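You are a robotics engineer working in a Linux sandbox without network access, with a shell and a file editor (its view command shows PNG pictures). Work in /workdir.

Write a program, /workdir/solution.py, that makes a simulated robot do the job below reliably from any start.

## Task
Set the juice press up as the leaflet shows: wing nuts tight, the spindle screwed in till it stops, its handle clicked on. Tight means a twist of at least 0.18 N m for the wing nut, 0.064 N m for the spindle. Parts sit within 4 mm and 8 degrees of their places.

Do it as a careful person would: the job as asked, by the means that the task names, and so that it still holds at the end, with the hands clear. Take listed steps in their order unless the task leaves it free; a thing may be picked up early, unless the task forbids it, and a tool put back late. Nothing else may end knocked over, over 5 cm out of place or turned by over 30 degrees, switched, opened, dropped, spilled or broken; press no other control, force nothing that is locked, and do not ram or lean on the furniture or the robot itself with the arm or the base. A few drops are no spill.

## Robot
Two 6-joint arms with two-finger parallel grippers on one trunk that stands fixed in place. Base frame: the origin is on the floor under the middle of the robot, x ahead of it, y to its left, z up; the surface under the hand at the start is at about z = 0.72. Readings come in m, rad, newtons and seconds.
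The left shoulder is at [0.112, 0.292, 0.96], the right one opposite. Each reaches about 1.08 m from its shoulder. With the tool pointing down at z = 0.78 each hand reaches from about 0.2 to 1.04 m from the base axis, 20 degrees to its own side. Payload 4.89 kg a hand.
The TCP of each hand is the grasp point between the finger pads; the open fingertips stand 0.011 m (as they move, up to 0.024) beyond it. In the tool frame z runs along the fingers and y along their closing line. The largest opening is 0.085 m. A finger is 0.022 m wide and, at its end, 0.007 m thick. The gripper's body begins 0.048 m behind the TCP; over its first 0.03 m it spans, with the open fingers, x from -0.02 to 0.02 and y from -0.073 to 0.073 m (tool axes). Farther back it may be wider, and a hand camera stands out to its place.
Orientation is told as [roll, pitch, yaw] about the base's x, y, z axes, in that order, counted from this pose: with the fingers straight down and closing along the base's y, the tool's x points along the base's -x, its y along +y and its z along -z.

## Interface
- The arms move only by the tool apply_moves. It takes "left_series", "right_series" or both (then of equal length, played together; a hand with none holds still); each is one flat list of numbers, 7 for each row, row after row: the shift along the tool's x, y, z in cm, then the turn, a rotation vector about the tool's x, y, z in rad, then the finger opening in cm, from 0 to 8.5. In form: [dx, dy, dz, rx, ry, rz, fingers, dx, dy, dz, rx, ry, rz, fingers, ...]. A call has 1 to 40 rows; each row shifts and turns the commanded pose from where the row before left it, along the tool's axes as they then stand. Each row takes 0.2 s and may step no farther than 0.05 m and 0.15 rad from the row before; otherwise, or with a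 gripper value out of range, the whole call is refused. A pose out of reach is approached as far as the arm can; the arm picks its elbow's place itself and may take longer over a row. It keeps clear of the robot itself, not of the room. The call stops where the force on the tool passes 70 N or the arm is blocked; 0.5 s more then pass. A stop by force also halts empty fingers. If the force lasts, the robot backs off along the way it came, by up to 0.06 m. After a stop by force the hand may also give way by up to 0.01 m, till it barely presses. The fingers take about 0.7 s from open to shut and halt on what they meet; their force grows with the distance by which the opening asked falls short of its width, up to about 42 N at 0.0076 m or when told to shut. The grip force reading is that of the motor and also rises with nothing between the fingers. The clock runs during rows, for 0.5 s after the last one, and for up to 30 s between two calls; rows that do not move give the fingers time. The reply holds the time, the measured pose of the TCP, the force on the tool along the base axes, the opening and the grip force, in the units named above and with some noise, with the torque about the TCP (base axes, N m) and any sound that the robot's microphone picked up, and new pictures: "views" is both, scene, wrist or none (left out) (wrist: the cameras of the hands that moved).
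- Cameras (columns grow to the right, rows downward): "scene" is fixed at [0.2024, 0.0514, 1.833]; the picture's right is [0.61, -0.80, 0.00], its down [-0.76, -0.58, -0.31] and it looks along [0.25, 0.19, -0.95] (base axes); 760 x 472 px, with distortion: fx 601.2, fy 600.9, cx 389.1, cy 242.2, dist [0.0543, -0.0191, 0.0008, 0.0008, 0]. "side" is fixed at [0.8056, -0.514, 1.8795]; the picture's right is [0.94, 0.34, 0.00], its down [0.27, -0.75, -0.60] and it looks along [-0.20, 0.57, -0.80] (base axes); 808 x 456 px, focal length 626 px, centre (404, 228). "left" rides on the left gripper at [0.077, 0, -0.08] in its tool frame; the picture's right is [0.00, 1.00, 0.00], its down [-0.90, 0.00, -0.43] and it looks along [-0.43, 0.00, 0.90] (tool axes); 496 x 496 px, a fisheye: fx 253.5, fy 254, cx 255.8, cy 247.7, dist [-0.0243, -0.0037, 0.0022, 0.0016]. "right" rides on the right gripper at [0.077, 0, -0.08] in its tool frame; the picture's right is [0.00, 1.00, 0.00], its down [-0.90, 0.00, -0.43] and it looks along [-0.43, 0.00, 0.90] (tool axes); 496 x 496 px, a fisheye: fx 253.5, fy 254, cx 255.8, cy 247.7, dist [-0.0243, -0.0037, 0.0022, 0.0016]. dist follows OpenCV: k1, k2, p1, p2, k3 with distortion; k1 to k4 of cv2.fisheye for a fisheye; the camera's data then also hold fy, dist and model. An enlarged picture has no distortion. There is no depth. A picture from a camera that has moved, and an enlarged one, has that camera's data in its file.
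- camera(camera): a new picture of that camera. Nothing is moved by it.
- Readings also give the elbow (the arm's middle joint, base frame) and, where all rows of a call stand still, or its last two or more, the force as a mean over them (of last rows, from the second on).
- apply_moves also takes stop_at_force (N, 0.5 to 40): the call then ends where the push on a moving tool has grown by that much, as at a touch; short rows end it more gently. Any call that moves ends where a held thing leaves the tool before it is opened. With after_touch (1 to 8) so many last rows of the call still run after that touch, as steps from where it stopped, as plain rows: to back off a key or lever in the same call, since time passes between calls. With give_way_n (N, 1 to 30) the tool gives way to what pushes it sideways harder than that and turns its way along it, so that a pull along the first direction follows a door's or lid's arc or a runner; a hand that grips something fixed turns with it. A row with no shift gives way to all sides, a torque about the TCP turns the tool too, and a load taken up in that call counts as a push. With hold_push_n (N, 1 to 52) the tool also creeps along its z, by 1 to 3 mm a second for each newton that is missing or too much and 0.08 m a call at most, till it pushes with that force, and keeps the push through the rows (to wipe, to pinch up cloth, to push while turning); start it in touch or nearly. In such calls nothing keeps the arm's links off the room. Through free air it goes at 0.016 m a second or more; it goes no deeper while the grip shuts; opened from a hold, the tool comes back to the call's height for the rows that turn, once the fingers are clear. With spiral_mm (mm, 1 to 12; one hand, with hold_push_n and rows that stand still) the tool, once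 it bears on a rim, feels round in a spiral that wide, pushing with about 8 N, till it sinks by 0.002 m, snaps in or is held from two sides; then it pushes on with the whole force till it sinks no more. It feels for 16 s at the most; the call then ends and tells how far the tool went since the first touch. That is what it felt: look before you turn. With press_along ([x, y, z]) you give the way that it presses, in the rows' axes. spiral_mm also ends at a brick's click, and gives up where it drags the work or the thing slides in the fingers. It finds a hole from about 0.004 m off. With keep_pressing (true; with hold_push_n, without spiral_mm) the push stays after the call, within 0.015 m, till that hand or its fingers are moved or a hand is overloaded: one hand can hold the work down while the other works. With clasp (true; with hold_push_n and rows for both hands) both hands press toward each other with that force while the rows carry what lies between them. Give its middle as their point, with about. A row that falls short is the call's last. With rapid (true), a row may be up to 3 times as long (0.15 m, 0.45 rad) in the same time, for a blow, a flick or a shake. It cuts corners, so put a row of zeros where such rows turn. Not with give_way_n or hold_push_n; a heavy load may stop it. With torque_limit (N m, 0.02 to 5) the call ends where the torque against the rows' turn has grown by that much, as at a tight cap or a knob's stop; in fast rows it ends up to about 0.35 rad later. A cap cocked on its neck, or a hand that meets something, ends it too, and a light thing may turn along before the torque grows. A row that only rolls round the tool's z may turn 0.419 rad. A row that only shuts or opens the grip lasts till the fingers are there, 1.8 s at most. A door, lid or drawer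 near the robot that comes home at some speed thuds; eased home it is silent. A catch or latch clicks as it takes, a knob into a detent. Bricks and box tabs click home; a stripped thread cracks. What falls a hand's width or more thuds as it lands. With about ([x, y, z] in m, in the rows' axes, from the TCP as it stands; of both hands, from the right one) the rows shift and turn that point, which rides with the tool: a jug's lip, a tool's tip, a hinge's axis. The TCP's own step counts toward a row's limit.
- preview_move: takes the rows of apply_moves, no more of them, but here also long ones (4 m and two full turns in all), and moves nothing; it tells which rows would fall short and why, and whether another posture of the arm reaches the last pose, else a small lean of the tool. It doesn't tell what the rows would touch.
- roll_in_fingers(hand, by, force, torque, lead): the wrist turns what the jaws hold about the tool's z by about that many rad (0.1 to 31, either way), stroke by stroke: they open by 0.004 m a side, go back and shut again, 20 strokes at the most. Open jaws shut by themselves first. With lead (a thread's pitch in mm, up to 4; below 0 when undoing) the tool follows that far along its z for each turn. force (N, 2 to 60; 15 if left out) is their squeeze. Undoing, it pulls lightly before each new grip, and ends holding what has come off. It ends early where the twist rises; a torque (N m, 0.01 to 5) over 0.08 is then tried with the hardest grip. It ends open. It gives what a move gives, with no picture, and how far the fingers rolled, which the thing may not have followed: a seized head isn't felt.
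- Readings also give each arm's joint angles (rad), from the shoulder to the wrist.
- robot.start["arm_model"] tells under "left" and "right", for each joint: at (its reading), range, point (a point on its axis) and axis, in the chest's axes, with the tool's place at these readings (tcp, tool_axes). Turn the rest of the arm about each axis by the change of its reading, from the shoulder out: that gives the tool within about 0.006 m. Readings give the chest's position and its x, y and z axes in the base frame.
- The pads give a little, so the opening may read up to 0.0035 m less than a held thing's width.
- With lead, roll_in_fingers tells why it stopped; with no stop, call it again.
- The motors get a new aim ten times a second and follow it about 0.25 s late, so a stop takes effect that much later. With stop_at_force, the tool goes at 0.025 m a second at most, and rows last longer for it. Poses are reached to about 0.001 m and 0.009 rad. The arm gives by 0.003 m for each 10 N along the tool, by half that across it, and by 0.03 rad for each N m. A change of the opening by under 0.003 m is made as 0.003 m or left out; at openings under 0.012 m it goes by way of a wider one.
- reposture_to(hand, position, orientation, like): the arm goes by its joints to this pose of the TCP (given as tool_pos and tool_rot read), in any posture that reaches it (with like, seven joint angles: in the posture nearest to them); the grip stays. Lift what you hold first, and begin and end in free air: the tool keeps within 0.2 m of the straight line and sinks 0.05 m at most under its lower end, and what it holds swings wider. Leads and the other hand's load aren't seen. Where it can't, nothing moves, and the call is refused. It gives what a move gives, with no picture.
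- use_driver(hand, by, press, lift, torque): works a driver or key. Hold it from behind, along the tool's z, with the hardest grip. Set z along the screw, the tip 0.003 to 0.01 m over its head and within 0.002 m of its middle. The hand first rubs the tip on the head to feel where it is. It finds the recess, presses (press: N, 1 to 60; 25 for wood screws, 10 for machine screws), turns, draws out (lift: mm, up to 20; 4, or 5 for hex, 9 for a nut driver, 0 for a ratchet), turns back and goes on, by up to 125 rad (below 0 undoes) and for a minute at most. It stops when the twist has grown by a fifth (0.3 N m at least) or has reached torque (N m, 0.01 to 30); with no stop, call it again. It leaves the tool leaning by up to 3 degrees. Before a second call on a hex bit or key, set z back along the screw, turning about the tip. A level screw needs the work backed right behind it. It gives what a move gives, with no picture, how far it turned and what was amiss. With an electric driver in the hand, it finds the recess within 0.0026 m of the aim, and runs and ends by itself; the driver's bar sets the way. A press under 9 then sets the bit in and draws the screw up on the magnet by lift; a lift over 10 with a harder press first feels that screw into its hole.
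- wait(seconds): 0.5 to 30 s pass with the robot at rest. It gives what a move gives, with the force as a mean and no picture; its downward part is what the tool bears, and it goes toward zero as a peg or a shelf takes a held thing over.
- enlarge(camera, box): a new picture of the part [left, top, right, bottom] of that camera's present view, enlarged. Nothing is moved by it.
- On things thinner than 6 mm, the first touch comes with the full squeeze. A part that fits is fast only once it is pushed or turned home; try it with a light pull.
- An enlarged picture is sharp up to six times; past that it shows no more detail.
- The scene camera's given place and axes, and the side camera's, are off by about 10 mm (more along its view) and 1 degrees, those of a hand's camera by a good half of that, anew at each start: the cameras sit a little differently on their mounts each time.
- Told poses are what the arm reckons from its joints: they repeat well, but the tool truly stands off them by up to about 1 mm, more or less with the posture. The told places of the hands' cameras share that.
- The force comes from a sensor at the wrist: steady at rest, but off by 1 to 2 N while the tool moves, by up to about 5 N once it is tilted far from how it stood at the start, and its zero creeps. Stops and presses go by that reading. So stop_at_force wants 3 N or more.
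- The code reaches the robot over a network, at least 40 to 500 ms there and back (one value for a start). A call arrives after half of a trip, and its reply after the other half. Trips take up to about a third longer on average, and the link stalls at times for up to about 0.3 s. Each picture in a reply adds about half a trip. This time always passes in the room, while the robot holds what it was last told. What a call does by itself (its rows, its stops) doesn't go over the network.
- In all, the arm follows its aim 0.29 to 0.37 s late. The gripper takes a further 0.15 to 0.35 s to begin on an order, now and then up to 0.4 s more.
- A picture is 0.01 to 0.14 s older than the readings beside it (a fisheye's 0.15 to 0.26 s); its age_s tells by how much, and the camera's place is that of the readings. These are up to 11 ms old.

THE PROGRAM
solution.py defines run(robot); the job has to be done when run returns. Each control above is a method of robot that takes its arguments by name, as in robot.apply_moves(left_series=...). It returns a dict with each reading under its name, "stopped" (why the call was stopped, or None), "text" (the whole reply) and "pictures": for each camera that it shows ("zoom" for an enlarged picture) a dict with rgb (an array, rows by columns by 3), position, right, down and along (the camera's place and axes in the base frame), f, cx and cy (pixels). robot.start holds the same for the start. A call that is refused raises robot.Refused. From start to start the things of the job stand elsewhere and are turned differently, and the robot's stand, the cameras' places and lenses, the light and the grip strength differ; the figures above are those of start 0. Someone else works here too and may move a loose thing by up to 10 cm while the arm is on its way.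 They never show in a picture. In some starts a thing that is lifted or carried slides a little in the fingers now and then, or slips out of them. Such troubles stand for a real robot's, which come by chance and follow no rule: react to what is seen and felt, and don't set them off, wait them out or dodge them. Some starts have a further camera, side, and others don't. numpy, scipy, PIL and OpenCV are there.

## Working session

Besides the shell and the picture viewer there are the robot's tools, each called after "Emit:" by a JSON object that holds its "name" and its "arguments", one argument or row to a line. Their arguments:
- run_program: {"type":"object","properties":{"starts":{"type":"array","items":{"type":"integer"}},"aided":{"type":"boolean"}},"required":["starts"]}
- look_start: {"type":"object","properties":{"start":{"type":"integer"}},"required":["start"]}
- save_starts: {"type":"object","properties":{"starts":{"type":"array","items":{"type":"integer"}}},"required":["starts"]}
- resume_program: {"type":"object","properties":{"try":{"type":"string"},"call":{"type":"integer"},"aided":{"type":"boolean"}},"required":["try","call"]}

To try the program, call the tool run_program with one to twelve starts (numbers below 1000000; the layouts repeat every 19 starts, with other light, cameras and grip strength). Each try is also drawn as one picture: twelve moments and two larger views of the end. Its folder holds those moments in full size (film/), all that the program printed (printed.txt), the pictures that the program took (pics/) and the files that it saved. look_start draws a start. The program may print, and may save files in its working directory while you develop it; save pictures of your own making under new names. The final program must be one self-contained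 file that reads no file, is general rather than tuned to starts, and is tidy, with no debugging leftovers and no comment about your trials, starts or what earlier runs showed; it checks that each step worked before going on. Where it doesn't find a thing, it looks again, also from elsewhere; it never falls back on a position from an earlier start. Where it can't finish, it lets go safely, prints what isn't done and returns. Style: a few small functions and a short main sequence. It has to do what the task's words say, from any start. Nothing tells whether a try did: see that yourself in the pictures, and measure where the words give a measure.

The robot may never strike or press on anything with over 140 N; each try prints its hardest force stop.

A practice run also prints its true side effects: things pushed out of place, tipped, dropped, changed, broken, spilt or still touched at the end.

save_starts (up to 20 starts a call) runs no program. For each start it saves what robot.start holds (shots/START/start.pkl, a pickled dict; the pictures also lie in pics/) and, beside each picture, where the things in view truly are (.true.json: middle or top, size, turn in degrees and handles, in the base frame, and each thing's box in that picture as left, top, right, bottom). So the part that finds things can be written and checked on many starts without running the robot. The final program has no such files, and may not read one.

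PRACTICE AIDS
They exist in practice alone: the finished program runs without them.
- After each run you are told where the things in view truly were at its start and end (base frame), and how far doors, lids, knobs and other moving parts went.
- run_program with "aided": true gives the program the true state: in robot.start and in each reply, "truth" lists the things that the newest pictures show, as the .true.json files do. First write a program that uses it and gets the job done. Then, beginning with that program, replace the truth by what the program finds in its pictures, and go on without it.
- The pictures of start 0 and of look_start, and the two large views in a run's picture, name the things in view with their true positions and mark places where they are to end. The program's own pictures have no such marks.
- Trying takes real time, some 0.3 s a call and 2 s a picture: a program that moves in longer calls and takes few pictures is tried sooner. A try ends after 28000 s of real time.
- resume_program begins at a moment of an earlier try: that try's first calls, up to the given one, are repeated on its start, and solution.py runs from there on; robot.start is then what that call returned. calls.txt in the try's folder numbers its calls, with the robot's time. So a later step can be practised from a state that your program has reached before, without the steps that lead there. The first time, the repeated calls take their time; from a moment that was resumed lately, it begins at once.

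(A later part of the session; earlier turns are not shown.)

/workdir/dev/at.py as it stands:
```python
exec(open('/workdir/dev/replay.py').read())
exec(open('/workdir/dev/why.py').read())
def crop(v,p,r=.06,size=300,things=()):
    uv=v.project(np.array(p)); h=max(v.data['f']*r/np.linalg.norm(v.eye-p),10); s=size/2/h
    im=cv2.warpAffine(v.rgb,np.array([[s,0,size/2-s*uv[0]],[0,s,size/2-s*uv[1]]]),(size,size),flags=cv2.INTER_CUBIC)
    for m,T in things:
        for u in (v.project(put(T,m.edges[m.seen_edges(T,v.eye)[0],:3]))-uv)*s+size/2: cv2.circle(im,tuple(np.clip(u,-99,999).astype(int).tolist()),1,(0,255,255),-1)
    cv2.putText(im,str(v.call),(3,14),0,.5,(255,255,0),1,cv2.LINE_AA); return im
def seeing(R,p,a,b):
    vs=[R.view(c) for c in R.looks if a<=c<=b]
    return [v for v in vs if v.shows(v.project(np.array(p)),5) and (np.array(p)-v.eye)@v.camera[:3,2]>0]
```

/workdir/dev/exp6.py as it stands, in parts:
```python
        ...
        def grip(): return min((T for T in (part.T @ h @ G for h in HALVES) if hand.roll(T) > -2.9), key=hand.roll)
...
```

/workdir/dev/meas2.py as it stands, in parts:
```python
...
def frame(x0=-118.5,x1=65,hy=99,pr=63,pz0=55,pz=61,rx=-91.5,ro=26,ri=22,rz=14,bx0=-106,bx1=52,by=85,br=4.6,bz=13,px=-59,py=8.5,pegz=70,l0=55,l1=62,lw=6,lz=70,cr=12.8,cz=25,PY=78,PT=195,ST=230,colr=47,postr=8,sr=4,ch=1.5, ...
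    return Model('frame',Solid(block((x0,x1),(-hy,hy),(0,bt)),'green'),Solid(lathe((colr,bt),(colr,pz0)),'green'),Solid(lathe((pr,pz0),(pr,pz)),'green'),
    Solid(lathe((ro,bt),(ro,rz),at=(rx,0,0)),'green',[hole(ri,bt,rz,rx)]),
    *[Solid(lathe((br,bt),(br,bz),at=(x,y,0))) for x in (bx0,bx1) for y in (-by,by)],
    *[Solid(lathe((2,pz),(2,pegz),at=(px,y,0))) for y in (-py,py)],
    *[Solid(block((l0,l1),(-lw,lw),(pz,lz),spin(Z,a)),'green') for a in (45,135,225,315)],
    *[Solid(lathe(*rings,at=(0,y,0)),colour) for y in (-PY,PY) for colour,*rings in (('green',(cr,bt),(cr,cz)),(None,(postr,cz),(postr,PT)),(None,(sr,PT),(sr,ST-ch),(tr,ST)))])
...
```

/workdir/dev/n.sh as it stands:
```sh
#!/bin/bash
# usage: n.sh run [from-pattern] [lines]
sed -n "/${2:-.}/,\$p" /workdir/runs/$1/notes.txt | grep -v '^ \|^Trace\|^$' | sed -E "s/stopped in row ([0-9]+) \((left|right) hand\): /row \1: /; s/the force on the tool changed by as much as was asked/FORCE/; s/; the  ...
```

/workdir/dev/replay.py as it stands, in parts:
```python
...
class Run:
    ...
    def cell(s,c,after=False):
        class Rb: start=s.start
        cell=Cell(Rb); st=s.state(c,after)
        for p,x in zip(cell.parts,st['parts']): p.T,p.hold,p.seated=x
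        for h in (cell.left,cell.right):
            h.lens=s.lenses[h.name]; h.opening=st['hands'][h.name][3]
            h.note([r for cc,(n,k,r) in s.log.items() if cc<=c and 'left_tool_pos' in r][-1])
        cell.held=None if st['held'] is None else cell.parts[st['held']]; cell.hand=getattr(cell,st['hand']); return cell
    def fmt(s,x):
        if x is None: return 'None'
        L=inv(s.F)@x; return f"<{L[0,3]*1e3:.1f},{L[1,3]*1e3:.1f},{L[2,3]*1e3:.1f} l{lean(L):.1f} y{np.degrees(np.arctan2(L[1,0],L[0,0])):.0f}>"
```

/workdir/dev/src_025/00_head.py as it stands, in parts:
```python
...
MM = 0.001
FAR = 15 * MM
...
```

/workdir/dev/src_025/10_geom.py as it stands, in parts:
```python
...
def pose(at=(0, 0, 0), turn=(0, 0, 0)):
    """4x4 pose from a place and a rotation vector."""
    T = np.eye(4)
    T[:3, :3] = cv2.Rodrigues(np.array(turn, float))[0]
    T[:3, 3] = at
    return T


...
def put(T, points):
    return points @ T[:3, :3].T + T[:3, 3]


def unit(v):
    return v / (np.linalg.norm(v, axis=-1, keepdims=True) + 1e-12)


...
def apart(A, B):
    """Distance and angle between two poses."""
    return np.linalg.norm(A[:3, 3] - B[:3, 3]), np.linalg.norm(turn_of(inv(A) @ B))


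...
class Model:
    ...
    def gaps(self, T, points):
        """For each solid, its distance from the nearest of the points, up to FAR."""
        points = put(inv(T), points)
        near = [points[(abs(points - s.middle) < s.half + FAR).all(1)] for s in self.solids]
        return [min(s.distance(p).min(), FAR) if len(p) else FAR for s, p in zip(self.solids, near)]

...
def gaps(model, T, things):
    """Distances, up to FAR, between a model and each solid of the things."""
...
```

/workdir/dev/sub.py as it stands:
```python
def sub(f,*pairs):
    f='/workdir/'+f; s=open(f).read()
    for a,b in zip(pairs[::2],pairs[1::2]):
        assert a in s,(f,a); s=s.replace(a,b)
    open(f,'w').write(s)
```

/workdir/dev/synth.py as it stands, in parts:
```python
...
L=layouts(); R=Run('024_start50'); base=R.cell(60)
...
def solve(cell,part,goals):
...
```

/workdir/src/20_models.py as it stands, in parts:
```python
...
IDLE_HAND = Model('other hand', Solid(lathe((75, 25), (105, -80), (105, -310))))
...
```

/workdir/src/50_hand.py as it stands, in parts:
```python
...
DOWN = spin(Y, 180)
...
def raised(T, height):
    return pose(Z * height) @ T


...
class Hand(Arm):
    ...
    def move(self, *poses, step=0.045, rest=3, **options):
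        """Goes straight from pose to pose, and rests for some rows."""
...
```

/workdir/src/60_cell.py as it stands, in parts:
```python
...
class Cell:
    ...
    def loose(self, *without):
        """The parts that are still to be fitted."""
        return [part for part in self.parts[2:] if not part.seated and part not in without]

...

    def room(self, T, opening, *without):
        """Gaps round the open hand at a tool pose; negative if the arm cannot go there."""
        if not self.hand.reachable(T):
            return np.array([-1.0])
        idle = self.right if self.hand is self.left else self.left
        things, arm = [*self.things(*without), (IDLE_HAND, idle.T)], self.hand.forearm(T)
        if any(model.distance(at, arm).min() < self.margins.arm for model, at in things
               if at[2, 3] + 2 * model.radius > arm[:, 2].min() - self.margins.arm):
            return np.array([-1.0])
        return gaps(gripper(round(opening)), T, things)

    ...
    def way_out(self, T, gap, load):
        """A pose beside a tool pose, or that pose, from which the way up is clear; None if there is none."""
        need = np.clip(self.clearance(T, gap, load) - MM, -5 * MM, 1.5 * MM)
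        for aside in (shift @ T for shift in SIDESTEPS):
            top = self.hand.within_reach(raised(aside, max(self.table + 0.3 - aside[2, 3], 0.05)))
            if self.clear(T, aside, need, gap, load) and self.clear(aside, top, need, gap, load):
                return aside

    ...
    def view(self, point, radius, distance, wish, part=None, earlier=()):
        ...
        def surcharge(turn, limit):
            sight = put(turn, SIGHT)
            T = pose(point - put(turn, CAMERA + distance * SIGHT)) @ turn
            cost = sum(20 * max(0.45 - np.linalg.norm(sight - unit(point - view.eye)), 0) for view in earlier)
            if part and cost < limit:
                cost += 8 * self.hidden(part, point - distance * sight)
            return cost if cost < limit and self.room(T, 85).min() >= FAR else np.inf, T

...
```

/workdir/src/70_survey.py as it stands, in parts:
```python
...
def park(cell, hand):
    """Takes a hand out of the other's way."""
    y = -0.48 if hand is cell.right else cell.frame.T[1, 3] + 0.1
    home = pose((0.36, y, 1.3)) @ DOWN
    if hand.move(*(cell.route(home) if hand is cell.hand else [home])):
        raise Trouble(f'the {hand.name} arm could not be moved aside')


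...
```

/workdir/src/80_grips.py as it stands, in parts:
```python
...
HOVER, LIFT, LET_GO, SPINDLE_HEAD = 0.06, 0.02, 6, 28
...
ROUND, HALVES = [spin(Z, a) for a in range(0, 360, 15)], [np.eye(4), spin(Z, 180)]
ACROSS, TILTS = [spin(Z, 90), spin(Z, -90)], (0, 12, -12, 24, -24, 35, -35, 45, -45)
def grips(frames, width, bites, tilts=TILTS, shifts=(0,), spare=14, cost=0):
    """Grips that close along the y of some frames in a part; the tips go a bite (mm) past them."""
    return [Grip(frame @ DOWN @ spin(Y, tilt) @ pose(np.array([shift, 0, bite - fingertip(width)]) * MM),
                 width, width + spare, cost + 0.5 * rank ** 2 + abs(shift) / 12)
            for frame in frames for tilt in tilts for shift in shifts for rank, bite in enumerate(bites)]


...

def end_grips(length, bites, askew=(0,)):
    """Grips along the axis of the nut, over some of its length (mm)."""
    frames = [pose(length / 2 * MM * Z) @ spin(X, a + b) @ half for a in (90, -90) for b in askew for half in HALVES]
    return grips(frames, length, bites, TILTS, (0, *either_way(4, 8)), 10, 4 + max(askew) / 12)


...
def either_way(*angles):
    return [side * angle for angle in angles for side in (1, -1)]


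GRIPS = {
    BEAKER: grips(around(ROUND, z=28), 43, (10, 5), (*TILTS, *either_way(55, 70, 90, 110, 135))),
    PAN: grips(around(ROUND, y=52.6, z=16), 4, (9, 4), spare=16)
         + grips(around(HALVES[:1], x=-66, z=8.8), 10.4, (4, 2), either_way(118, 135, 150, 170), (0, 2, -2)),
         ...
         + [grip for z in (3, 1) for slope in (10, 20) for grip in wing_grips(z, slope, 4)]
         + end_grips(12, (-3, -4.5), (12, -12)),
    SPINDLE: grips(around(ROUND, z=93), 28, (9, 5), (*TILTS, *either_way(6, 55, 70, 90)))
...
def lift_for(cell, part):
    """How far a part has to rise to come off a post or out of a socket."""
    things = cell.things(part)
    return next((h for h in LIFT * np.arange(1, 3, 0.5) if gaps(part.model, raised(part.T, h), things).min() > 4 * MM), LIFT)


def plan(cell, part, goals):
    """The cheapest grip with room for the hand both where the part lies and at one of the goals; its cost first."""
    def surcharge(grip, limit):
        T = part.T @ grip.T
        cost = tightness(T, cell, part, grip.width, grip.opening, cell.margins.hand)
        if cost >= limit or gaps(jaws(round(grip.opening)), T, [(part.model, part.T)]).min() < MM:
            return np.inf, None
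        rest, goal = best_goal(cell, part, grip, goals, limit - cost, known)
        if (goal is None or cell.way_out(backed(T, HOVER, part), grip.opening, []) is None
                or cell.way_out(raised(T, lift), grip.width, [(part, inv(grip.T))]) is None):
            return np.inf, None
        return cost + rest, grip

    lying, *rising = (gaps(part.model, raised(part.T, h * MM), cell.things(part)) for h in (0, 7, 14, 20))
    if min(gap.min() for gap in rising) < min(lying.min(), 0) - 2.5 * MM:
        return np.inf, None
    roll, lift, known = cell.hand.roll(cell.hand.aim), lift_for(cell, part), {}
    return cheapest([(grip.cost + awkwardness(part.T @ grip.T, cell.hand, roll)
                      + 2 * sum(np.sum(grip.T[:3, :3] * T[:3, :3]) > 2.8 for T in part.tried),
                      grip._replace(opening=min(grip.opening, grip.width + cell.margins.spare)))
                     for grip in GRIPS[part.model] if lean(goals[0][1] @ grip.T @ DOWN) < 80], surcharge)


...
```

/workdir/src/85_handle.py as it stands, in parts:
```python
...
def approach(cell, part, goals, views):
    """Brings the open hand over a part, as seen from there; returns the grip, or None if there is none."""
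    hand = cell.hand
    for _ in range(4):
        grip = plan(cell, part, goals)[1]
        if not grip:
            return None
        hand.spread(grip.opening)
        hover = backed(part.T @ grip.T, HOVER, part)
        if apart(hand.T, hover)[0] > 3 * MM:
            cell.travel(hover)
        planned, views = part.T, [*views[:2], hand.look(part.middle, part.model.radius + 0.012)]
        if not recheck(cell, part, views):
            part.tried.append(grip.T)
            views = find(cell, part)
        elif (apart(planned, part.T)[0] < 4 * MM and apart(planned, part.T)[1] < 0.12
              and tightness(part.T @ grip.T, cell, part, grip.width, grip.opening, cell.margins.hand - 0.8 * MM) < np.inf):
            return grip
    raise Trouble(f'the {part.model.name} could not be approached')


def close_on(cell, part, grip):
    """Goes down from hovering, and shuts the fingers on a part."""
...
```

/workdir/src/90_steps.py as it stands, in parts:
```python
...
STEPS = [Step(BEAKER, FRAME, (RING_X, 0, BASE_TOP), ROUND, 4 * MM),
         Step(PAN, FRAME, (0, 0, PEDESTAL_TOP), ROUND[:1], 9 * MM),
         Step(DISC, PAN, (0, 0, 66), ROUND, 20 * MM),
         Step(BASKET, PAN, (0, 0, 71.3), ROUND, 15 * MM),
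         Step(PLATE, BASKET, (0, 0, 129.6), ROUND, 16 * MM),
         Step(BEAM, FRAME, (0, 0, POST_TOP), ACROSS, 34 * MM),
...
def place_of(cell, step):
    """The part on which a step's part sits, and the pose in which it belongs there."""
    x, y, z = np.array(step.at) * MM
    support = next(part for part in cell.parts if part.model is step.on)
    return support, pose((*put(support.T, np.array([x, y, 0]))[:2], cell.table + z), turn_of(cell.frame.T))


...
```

```bash
cd /workdir; export OMP_NUM_THREADS=1 OPENBLAS_NUM_THREADS=1; cat > /tmp/c.py <<'EOF'
exec(open('/workdir/dev/at.py').read())
R=Run('026_start70')
for c in range(584,596):
    n,k,r=R.log[c]
    if 'left_tool_pos' not in r or n!='apply_moves': print(c,n); continue
    T=pose(r['left_tool_pos'],Rotation.from_euler('xyz',r['left_tool_rot']).as_rotvec())@DOWN; cell=R.cell(c)
    print(c,len(k['left_series'])//7,R.fmt(T@DOWN),np.round(r['left_force'],1),np.round(r['left_ft_torque'],2),bool(r['stopped']),round(r['left_finger_gap']*1e3),'room',round(cell.room(T,r['left_finger_gap']*1e3).min()*1e3,1),np.round(r['left_joint angles'],2))
print(R.log[590][2]['text'][:500])
EOF
python /tmp/c.py
```

```text
584 17 <-25.5,-105.1,374.3 l0.6 y40> [-0.1 -0.8  0.8] [ 0.1  -0.06 -0.02] False 31 room 15.0 [0.04 0.37 0.   1.24 1.62 1.56 0.74]
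585 2 <-25.5,-105.2,374.2 l0.6 y40> [-0.3 -0.9  0.5] [ 0.12 -0.1   0.  ] False 18 room 15.0 [0.04 0.37 0.   1.24 1.62 1.56 0.74]
586 11 <-25.6,-105.0,413.5 l0.6 y40> [-0.4 -0.8  0.7] [ 0.09 -0.1  -0.02] False 18 room 15.0 [0.04 0.37 0.   1.14 1.52 1.56 0.74]
587 enlarge
588 2 <-25.6,-105.0,413.5 l0.6 y40> [-0.4 -0.8  0.9] [ 0.1  -0.11 -0.02] False 24 room 15.0 [0.04 0.37 0.   1.14 1.52 1.56 0.74]
589 11 <-25.8,-104.9,453.7 l0.6 y40> [-0.1 -0.6  0.5] [ 0.06 -0.07 -0.01] False 24 room 15.0 [0.04 0.38 0.   1.03 1.41 1.56 0.74]
590 15 <1.0,-84.4,256.2 l25.3 y40> [-1.4 -1.4  2.4] [ 0.02 -0.3   0.06] True 24 room -0.7 [-0.08  0.65  0.    1.08  1.37  1.32  0.57]
591 2 <1.2,-84.4,256.8 l25.3 y40> [-1.7 -1.4  3.1] [ 0.03 -0.25  0.06] False 30 room 0.8 [-0.08  0.65  0.    1.08  1.37  1.32  0.56]
592 11 <1.4,-83.6,296.5 l25.3 y40> [-1.1 -0.2  2.1] [ 0.08 -0.26  0.01] False 30 room 15.0 [-0.08  0.64  0.    1.    1.27  1.32  0.56]
593 9 <-0.6,-84.8,252.7 l25.5 y40> [-1.9 -0.5  4.2] [ 0.05 -0.21  0.06] True 30 room 0.6 [-0.08  0.65  0.    1.09  1.37  1.32  0.57]
594 2 <0.3,-85.2,252.6 l25.6 y40> [-2.4 -1.8  3.3] [ 0.   -0.24  0.1 ] False 36 room 1.1 [-0.08  0.66  0.    1.09  1.37  1.32  0.57]
595 11 <-0.0,-84.5,292.0 l25.5 y40> [-1.3  0.   2.1] [ 0.06 -0.3   0.05] False 36 room 15.0 [-0.08  0.64  0.    1.01  1.28  1.32  0.57]
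time_s: 1356.4
left_tool_pos: [0.727, 0.2781, 0.9772]
left_tool_rot: [-0.002, 0.442, 0.691]
left_force: [-1.4, -1.4, 2.4]
left_mean force: [-3.09, -3.36, 12.57]
left_ft_torque: [0.02, -0.3, 0.06]
left_finger_gap: 0.0243
left_finger_force: 0.2
left_joint angles: [-0.079, 0.654, 0.0, 1.084, 1.37, 1.321, 0.567]
left_elbow: [0.3179, 0.4331, 1.2972]
right_tool_pos: [0.3599, -0.4802, 1.3006]
right_tool_rot: [0.0, 0.002, 0.002]
right_force: [1.0, -1.0, 0.4]
right_mean force: [0.36, -1.64, 0.24]
right_f
```

```bash
cd /workdir; export OMP_NUM_THREADS=1 OPENBLAS_NUM_THREADS=1; cat > /tmp/e.py <<'EOF'
exec(open('/workdir/dev/sub.py').read())
sub('src/60_cell.py', '''    def room(self, T, opening, *without):''', '''    def parking(self, hand):
        """Where a hand waits while the other one works."""
        return pose((0.36, -0.48 if hand is self.right else self.frame.T[1, 3] + 0.1, 1.3)) @ DOWN

    def room(self, T, opening, *without):''',
"(IDLE_HAND, idle.T)]", "(IDLE_HAND, self.parking(idle))]",
"""            return cost if cost < limit and self.room(T, 85).min() >= FAR else np.inf, T""",
"""            free = cost < limit and all(self.room(T, gap).min() >= FAR for gap in (85, self.hand.gap))
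            return cost if free else np.inf, T""")
sub('src/70_survey.py', '''    y = -0.48 if hand is cell.right else cell.frame.T[1, 3] + 0.1
    home = pose((0.36, y, 1.3)) @ DOWN
''', '''    home = cell.parking(hand)
''')
sub('src/80_grips.py', '''def end_grips(length, bites, askew=(0,)):
    """Grips along the axis of the nut, over some of its length (mm)."""''', '''def end_grips(length, bites, tilts=TILTS, askew=(0,)):
    """Grips that close along the axis of a part, over some of its length (mm)."""''',
"return grips(frames, length, bites, TILTS, (0,", "return grips(frames, length, bites, tilts, (0,",
"end_grips(12, (-3, -4.5), (12, -12))", "end_grips(12, (-3, -4.5), askew=(12, -12))",
"either_way(55, 70, 90, 110, 135))),", "either_way(55, 70, 90, 110, 135)))\n            + end_grips(42.4, (-2, -8), range(-90, 90, 15)),",
'''    """How far a part has to rise to come off a post or out of a socket."""
    things = cell.things(part)
    return next((h for h in LIFT * np.arange(1, 3, 0.5) if gaps(part.model, raised(part.T, h), things).min() > 4 * MM), LIFT)
''', '''    """The shift that takes a part off a post, out of a socket or from under a ledge; None if it is pinned down."""
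    def gap(shift, *without):
        return gaps(part.model, pose(shift) @ part.T, cell.things(part, *without)).min()

    def squeeze(shift, *without):
        return min(gap(0 * Z), 0) - min(gap(share * shift, *without) for share in (0.35, 0.7, 1))

    lift = next((h * Z for h in LIFT * np.arange(1, 3, 0.5) if gap(h * Z) > 4 * MM), LIFT * Z)
    if squeeze(LIFT * Z, *cell.loose()) > MM:
        lift = min([lift, *[put(turn, LIFT * X + 6 * MM * Z) for turn in ROUND[::2]]], key=squeeze)
    return pose(lift) if squeeze(LIFT * unit(lift)) < 2.5 * MM else None
''', "cell.way_out(raised(T, lift), grip.width,", "cell.way_out(lift @ T, grip.width,",
'''    lying, *rising = (gaps(part.model, raised(part.T, h * MM), cell.things(part)) for h in (0, 7, 14, 20))
    if min(gap.min() for gap in rising) < min(lying.min(), 0) - 2.5 * MM:
        return np.inf, None
    roll, lift, known = cell.hand.roll(cell.hand.aim), lift_for(cell, part), {}
''', '''    roll, lift, known = cell.hand.roll(cell.hand.aim), lift_for(cell, part), {}
    if lift is None:
        return np.inf, None
''')
sub('src/85_handle.py', '''    part.tried.append(grip.T)
    close_on(cell, part, grip)
    start, hold = hand.aim, part.hold
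    if hand.move(raised(start, lift_for(cell, part)), step=4 * MM, stop_at_force=20):''',
'''    part.tried.append(grip.T)
    lift = lift_for(cell, part)
    close_on(cell, part, grip)
    start, hold = hand.aim, part.hold
    if hand.move(lift @ start, step=4 * MM, stop_at_force=20):''',
'''        elif (apart(planned, part.T)[0] < 4 * MM and apart(planned, part.T)[1] < 0.12
''', '''        elif (apart(planned, part.T)[0] < 4 * MM and apart(planned, part.T)[1] < 0.12 and lift_for(cell, part) is not None
''')
sub('dev/gapnut.py', "end_grips(12, (-3, -4.5), (12, -12))", "end_grips(12, (-3, -4.5), askew=(12, -12))")
EOF
python /tmp/e.py; python dev/build.py;  python dev/lint.py | grep undefined; cat > /tmp/c.py <<'EOF'
import sys; sys.argv=sys.argv[:1]
exec(open('/workdir/dev/synth.py').read())
for name,c,idx in [('026_start76',708,9),('026_start73',47,6),('026_start73',51,6),('025_start68',627,8)]:
    R=Run(name)
    cell=R.cell(c,True); part=cell.parts[idx]; step=[s for s in STEPS if s.model is part.model][0]
    goals=[(0,raised(place_of(cell,step)[1],step.rise)@u) for u in step.turns]; t=time.time(); L=lift_for(cell,part)
    print(name,c,R.fmt(part.T),L if L is None else L[:3,3]*1e3,solve(cell,part,goals),round(time.time()-t),flush=True)
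EOF
python /tmp/c.py
```

```text
1773 lines
026_start76 708 <132.7,-45.0,-0.4 l0.0 y78> [ 0.  0. 20.] r:handle>0(w26 24/24) direct(w26) 18
026_start73 47 <-80.0,1.3,33.8 l79.4 y17> [-17.32 -10.     6.  ] l:beaker>87(w42.4 11/3) direct(w43) 56
026_start73 51 <-80.3,2.1,34.8 l82.2 y17> [-17.32 -10.     6.  ] l:beaker>87(w42.4 8/3) direct(w43) 58
025_start68 627 <1.2,290.1,5.8 l84.2 y142> [ 0.  0. 20.] NO 2
```

```bash
cd /workdir; grep -h -B6 "did not come free" runs/026_start79/notes.txt | sed -E "s/stopped in row ([0-9]+) \((left|right) hand\): /row \1: /; s/; the commanded pose [a-z' ,]*//" | cut -c1-170; echo; grep -h -B6 "washer is not in the hand" runs/026_start74/notes.txt | sed -E "s/stopped in row ([0-9]+) \((left|right) hand\): /row \1: /; s/; the commanded pose [a-z' ,]*//" | cut -c1-170; echo; W=170 dev/n.sh 026_start70 "DROPPED basket" 14; grep -h -A8 "DROPPED washer" runs/026_start78/notes.txt | cut -c1-150 | head -3
```

```text
[562 1388s]   find wing nut <-278.2,-287.9,9.1 l91.3 y150> 0.655
[562 1388s]   approach None <-278.2,-287.9,9.1 l91.3 y150> 0.655 lean 6
[566 1424s]    find wing nut <-278.1,-287.9,9.1 l91.1 y150> 0.67
[569 1434s]    approach Grip(w12 c4.0 tilt90) <-278.0,-288.0,9.2 l90.6 y150> 0.663 lean 20
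[574 1446s]    close_on gap 12.0 F [-0.9, -0.7, -0.3] off [-0.1, -0.1, -0.4]
[575 1448s]      ! apply_moves {'stop_at_force': 20} row 5: the held thing left the tool[] F [-0.1, -0.9, -0.4] M [0.08, -0.03, 0.01]
[575 1448s]    put_aside TROUBLE the wing nut did not come free

[350 1077s]   lower <0.2,-0.3,195.1 l0.0 y90> gap 28.1 F [-0.5, -0.1, -1.5]
[352 1082s]   release gap 37.0 F [0.3, -0.2, -0.5]
[353 1082s]   confirm cross beam <0.3,-0.4,194.5 l0.2 y90> 0.502
[353 1082s] do DONE cross beam
[358 1092s]   find washer <-143.7,-180.3,17.7 l0.4 y-0> 0.704
[361 1099s]   approach Grip(w24 c0.5 tilt0) <-143.7,-180.2,17.6 l0.7 y-1> 0.85 lean 0
[368 1111s]    close_on TROUBLE the washer is not in the hand

[124 290s]    DROPPED basket <-84.9,-7.2,130.9 l0.5 y0> 7 12 None
[125 292s]    carry TROUBLE the arm did not arrive: dropped on purpose
[142 344s]    search basket <-171.5,-10.2,-0.1 l0.0 y-1> cpu 9s
[142 344s]   find basket <-171.5,-10.2,-0.1 l0.0 y-1> 0.551 cpu 11s
[145 352s]   approach Grip(w4 c0.0 tilt0) <-171.4,-10.2,0.1 l0.0 y-1> 0.761 lean 0
[150 363s]   close_on gap 4.3 F [-0.5,-0.4,1.6] off [-0.5,-0.2,-0.2]
[152 366s]   hold <-170.8,-6.3,19.1 l1.9 y-1> moved [-1.8,0.5,0.4] [0.1,-1.9,-0.0] 0.516 gap 4.3 F [0.0,-0.1,-3.6]
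[154 370s]    hold <-14.2,-4.8,108.6 l6.4 y-31> moved [8.8,6.9,-7.8] [0.2,6.3,0.7] 0.649 gap 4.3 F [-0.4,0.1,-3.1]
[156 372s]    hold <10.9,-0.9,93.8 l4.5 y-45> moved [-7.0,-5.5,7.1] [-0.6,-4.6,0.3] 0.85 gap 4.3 F [-0.7,-0.1,-3.6]
[158 375s]    hold <-1.3,-0.2,95.9 l0.7 y-30> moved [0.9,0.8,4.5] [-0.8,0.5,0.3] 0.845 gap 4.3 F [-0.4,0.1,-4.0]
[158 375s]   carry <0.5,0.7,71.3 l0.0 y-30> 0.736 lean 1
[160 380s]   lower <0.1,0.9,72.3 l0.2 y-30> gap 4.3 F [-0.8,0.0,0.4]
[162 386s]   release gap 11.9 F [-0.2,-0.4,-0.2]
[163 386s]   confirm basket <1.5,0.8,71.9 l0.1 y-30> 0.898
[223 551s]    DROPPED washer <-0.5,79.5,243.9 l0.3 y60> 16 18 thud
[224 553s]      ! apply_moves {} None ['heard: thud'] F [0.0, -0.5, -0.1] M [0.08, 0.01, -0.01]
[224 553s]    carry TROUBLE the arm did not arrive: dropped on purpose
```

```bash
cd /workdir && ls && ls dev src && wc -l src/* solution.py && cat dev/build.py && cat dev/hooks.py dev/full.py && cat dev/sum.sh dev/n.sh
```

```text
all_truth.txt
dev
pics
runs
shots
solution.py
src
start0
dev:
at.py
ba0.py
base.py
best_019.py
best_021.py
bias.py
build.py
cal.pkl
close0.pkl
close1.pkl
close10.pkl
close11.pkl
close12.pkl
close13.pkl
close2.pkl
close3.pkl
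close4.pkl
close5.pkl
close6.pkl
close8.pkl
closeups.py
dims.py
drop.py
drops.py
evalclose.py
evaldrops.py
evalfind.py
evalplan.py
evalrecover.py
evalstock.py
exp1.py
exp10.py
exp11.py
exp2.py
exp3.py
exp4.py
exp5.py
exp6.py
exp7.py
exp8.py
exp9.py
found0.pkl
found1.pkl
found10.pkl
found11.pkl
found12.pkl
found13.pkl
found2.pkl
found3.pkl
found4.pkl
found5.pkl
found6.pkl
found8.pkl
full.py
gapnut.py
hooks.py
layouts.pkl
layouts.py
lens9.pkl
lint.py
meas0.py
meas1.py
meas2.py
meas3.py
mont.py
n.sh
pads.py
recal.py
replay.py
resume.py
room.py
room2.py
sets.py
src_024
src_025
stock.py
sub.py
sum.sh
synth.py
tri.py
view.py
why.py

src:
00_head.py
10_geom.py
20_models.py
30_view.py
40_find.py
50_hand.py
60_cell.py
70_survey.py
80_grips.py
85_handle.py
87_fasten.py
90_steps.py
    25 src/00_head.py
   171 src/10_geom.py
   128 src/20_models.py
   170 src/30_view.py
   102 src/40_find.py
   147 src/50_hand.py
   155 src/60_cell.py
   243 src/70_survey.py
   182 src/80_grips.py
   164 src/85_handle.py
    96 src/87_fasten.py
   190 src/90_steps.py
  1773 solution.py
  3546 total
import sys, glob
src=''.join(open(f).read() for f in sorted(glob.glob('/workdir/src/*.py'))).rstrip('\n')+'\n'
for f in sys.argv[1:]: src+='\n\n'+open(f).read()
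compile(src,'solution.py','exec'); open('/workdir/solution.py','w').write(src); print(src.count('\n'),'lines')
# ======== dev hooks
import pickle, time, traceback
TRUTH = {}; NOTES = open('notes.txt', 'w'); CALLS = [0]; CLOCK = [0]; DEPTH = [0]; CELL = []
def fmt(x):
    if isinstance(x, np.ndarray) and x.shape == (4, 4):
        L = inv(CELL[0].frame.T) @ x if CELL and CELL[0].frame.T is not None else x
        return f"<{L[0,3]*1e3:.1f},{L[1,3]*1e3:.1f},{L[2,3]*1e3:.1f} l{lean(L):.1f} y{np.degrees(np.arctan2(L[1,0],L[0,0])):.0f}>"
    if isinstance(x, Part): return x.model.name
    if isinstance(x, Grip): return f'Grip(w{x.width} c{x.cost:.1f} tilt{lean(x.T@DOWN):.0f})'
    return np.round(x, 3).tolist() if isinstance(x, (np.ndarray, float)) else x
def say(*a):
    print(f'[{CALLS[0]} {CLOCK[0]:.0f}s]' + ' ' * DEPTH[0], *[fmt(x) for x in a], file=NOTES, flush=True)
class Logged:
    def __init__(s, robot):
        s._r = robot; s.start = robot.start; s.Refused = robot.Refused
        s.keep('start', {}, robot.start)
    def keep(s, name, k, r):
        CLOCK[0] = r.get('time_s', CLOCK[0])
        for t in r.get('truth') or []: TRUTH[(t['name'], tuple(np.round(t.get('middle', t.get('centre', (0, 0, 0)))[:2], 2)))] = t
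        d = dict(r); d['pictures'] = {c: dict(p, rgb=cv2.imencode('.png', p['rgb'], [cv2.IMWRITE_PNG_COMPRESSION, 1])[1]) for c, p in (r.get('pictures') or {}).items()}
        with open('log.pkl', 'ab') as f: pickle.dump((CALLS[0], name, k, d), f)
        h = 'right' if 'right_series' in k else 'left'
        sound = [l for l in r.get('text', '').splitlines() if 'sound' in l.lower() or 'heard' in l.lower()]
        if name not in ('start', 'camera', 'enlarge') and (r.get('stopped') or sound or 'hold_push_n' in k or name != 'apply_moves'):
            say('  !', name, {a: b for a, b in k.items() if 'series' not in a and a != 'press_along'}, r.get('stopped'), sound, 'F', r[h + '_force'], 'M', r[h + '_ft_torque'])
    def __getattr__(s, name):
        def call(**k):
            r = getattr(s._r, name)(**k); CALLS[0] += 1; s.keep(name, k, r); return r
        return call
def record(tag, **k):
    with open('rec.pkl', 'ab') as f: pickle.dump((CALLS[0], tag, k), f)
def state(cell):
    return dict(parts=[(p.T, p.hold, p.seated) for p in cell.parts], lost=[p.lost for p in cell.parts], held=cell.parts.index(cell.held) if cell.held else None, hand=cell.hand.name,
                hands={h.name: (h.lens.error, h.lens.table, (h.lens.mount,), h.opening, {k: v for k, v in h.picture.items() if k != 'rgb'}) for h in (cell.left, cell.right)})
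_look = Hand.look
def look(self, point, radius):
    v = _look(self, point, radius); v.call = CALLS[0]
    record('look', T=self.T, gap=self.gap, point=point, radius=radius, side=self.name, state=state(CELL[0])); return v
Hand.look = look
LASTFIT = [None]
_fit = fit
def fit(*a, **k):
    LASTFIT[0] = _fit(*a, **k); return LASTFIT[0]
def spy(name, show):
    f = globals()[name]
    def g(*a, **k):
        DEPTH[0] += 1; t0 = time.process_time()
        try: r = f(*a, **k)
        except Trouble as e:
            if not getattr(e, 'told', 0): say(name, 'TROUBLE', e); e.told = 1
            raise
        finally: DEPTH[0] -= 1
        dt = time.process_time() - t0
        if name not in ('fit_on', 'let_go'): say(name, *show(r, *a), *([f'cpu {dt:.0f}s'] if dt > 8 else []))
        record(name, state=state(CELL[0]))
        return r
    globals()[name] = g
def feel(c): return ['gap', round(c.hand.gap, 1), 'F', np.round(c.hand.reply[c.hand.name + '_force'], 1).tolist()]
spy('calibrate', lambda r, c, *a: [c.hand.name, r[:3, 3], float(LASTFIT[0][1]), c.hand.lens.error[:3, 3] * 1e3])
spy('survey', lambda r, c: ['missing', [p.model.name for p in c.parts if p.T is None]])
spy('take_stock', lambda r, c, *a: [c.board.T])
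spy('search', lambda r, c, p, l: [p, p.T])
spy('find', lambda r, c, p: [p, p.T, float(LASTFIT[0][1])])
spy('approach', lambda r, c, p, *a: [r, p.T, float(LASTFIT[0][1]), 'lean', round(lean(c.hand.T @ DOWN))])
spy('close_on', lambda r, c, p, g: [*feel(c), 'off', ((c.hand.T - p.T @ g.T)[:3, 3] * 1e3).round(1)])
_check = check_hold
def check_hold(cell, *a):
    p = cell.held; h0 = p.hold; v = _check(cell, *a); d = inv(h0) @ p.hold
    say('hold', p.T, 'moved', ((put(p.hold, p.model.middle) - put(h0, p.model.middle)) * 1e3).round(1), np.degrees(h0[:3, :3] @ turn_of(d)).round(1), float(LASTFIT[0][1]), *feel(cell)); return v
spy('carry', lambda r, c, *a: [r, float(LASTFIT[0][1]), 'lean', round(lean(c.hand.T @ DOWN))])
spy('lower', lambda r, c, *a: [c.hand.T @ c.held.hold, *feel(c)])
spy('release', lambda r, c: feel(c))
spy('put_aside', lambda r, c, p, *a: [r, p, p.T])
spy('shut_in', lambda r, c, p: [r, p, p.T])
spy('regrip', lambda r, c, p, g: [c.hand.T, round(c.hand.roll(c.hand.T), 2), *feel(c), 'tw', r, c.hand.twist])
spy('tighten', lambda r, h, t: [r, t, h.twist, round(h.roll(h.T), 2)])
spy('follow', lambda r, c, p, *a: [p.T, float(LASTFIT[0][1])])
spy('confirm', lambda r, c, p, *a: [p, p.T, float(LASTFIT[0][1])])
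spy('do', lambda r, c, st: ['DONE', st.model.name])
spy('fit_on', lambda r, *a: [])
spy('let_go', lambda r, *a: [])
spy('click_on', lambda r, c, *a: [])
spy('withstands_pull', lambda r, c, *a: [r])
STEPS[-1] = STEPS[-1]._replace(fasten=click_on)
def begin(robot, saved=None):
    robot = Logged(robot)
    if saved:
        st = pickle.loads(bytes.fromhex(saved)); robot.start = dict(robot.start)
        robot.start['pictures'] = {n: dict(h[4], rgb=np.full((496, 496, 3), 128, np.uint8)) for n, h in st['hands'].items()}
    cell = Cell(robot); CELL.append(cell)
    if saved:
        for p, s in zip(cell.parts, st['parts']): p.T, p.hold, p.seated = s
        for h in (cell.left, cell.right): h.lens.error, h.lens.table, _, h.opening, _ = st['hands'][h.name]
        cell.held = None if st['held'] is None else cell.parts[st['held']]; cell.hand = getattr(cell, st['hand'])
    return cell
_run, _Cell = run, Cell
def run(robot):
    global Cell
    cell = begin(robot); Cell = lambda r: cell
    try: _run(cell.hand.robot)
    except Exception:
        say(traceback.format_exc()); print('CRASH')
    say('end cpu', time.process_time())
#!/bin/bash
# usage: sum.sh RUNNUMBER : troubles and odd things per start
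for d in /workdir/runs/$1_start*; do echo "== $(basename $d) $(grep -c 'do DONE' $d/notes.txt) done, $(tail -1 $d/notes.txt)"; 
grep -h "TROUBLE\|missing \['\|search \|put_aside\|heard: [^s]\|spiral\|withstands\|Traceback\|tighten False" $d/notes.txt | sed -E "s/stopped in row ([0-9]+) \((left|right) hand\): /row \1: /; s/; the commanded pose [a-z' ,]*//; s/apply_moves //; s/'//g; s/, /,/g; s/ +/ /g; s/ F \[.*//" | cut -c1-${W:-130} | head -${2:-12}; done
#!/bin/bash
# usage: n.sh run [from-pattern] [lines]
sed -n "/${2:-.}/,\$p" /workdir/runs/$1/notes.txt | grep -v '^ \|^Trace\|^$' | sed -E "s/stopped in row ([0-9]+) \((left|right) hand\): /row \1: /; s/the force on the tool changed by as much as was asked/FORCE/; s/; the commanded pose [a-z' ,]*//; s/apply_moves //; s/'//g; s/, /,/g" | cut -c1-${W:-190} | head -${3:-200}
```

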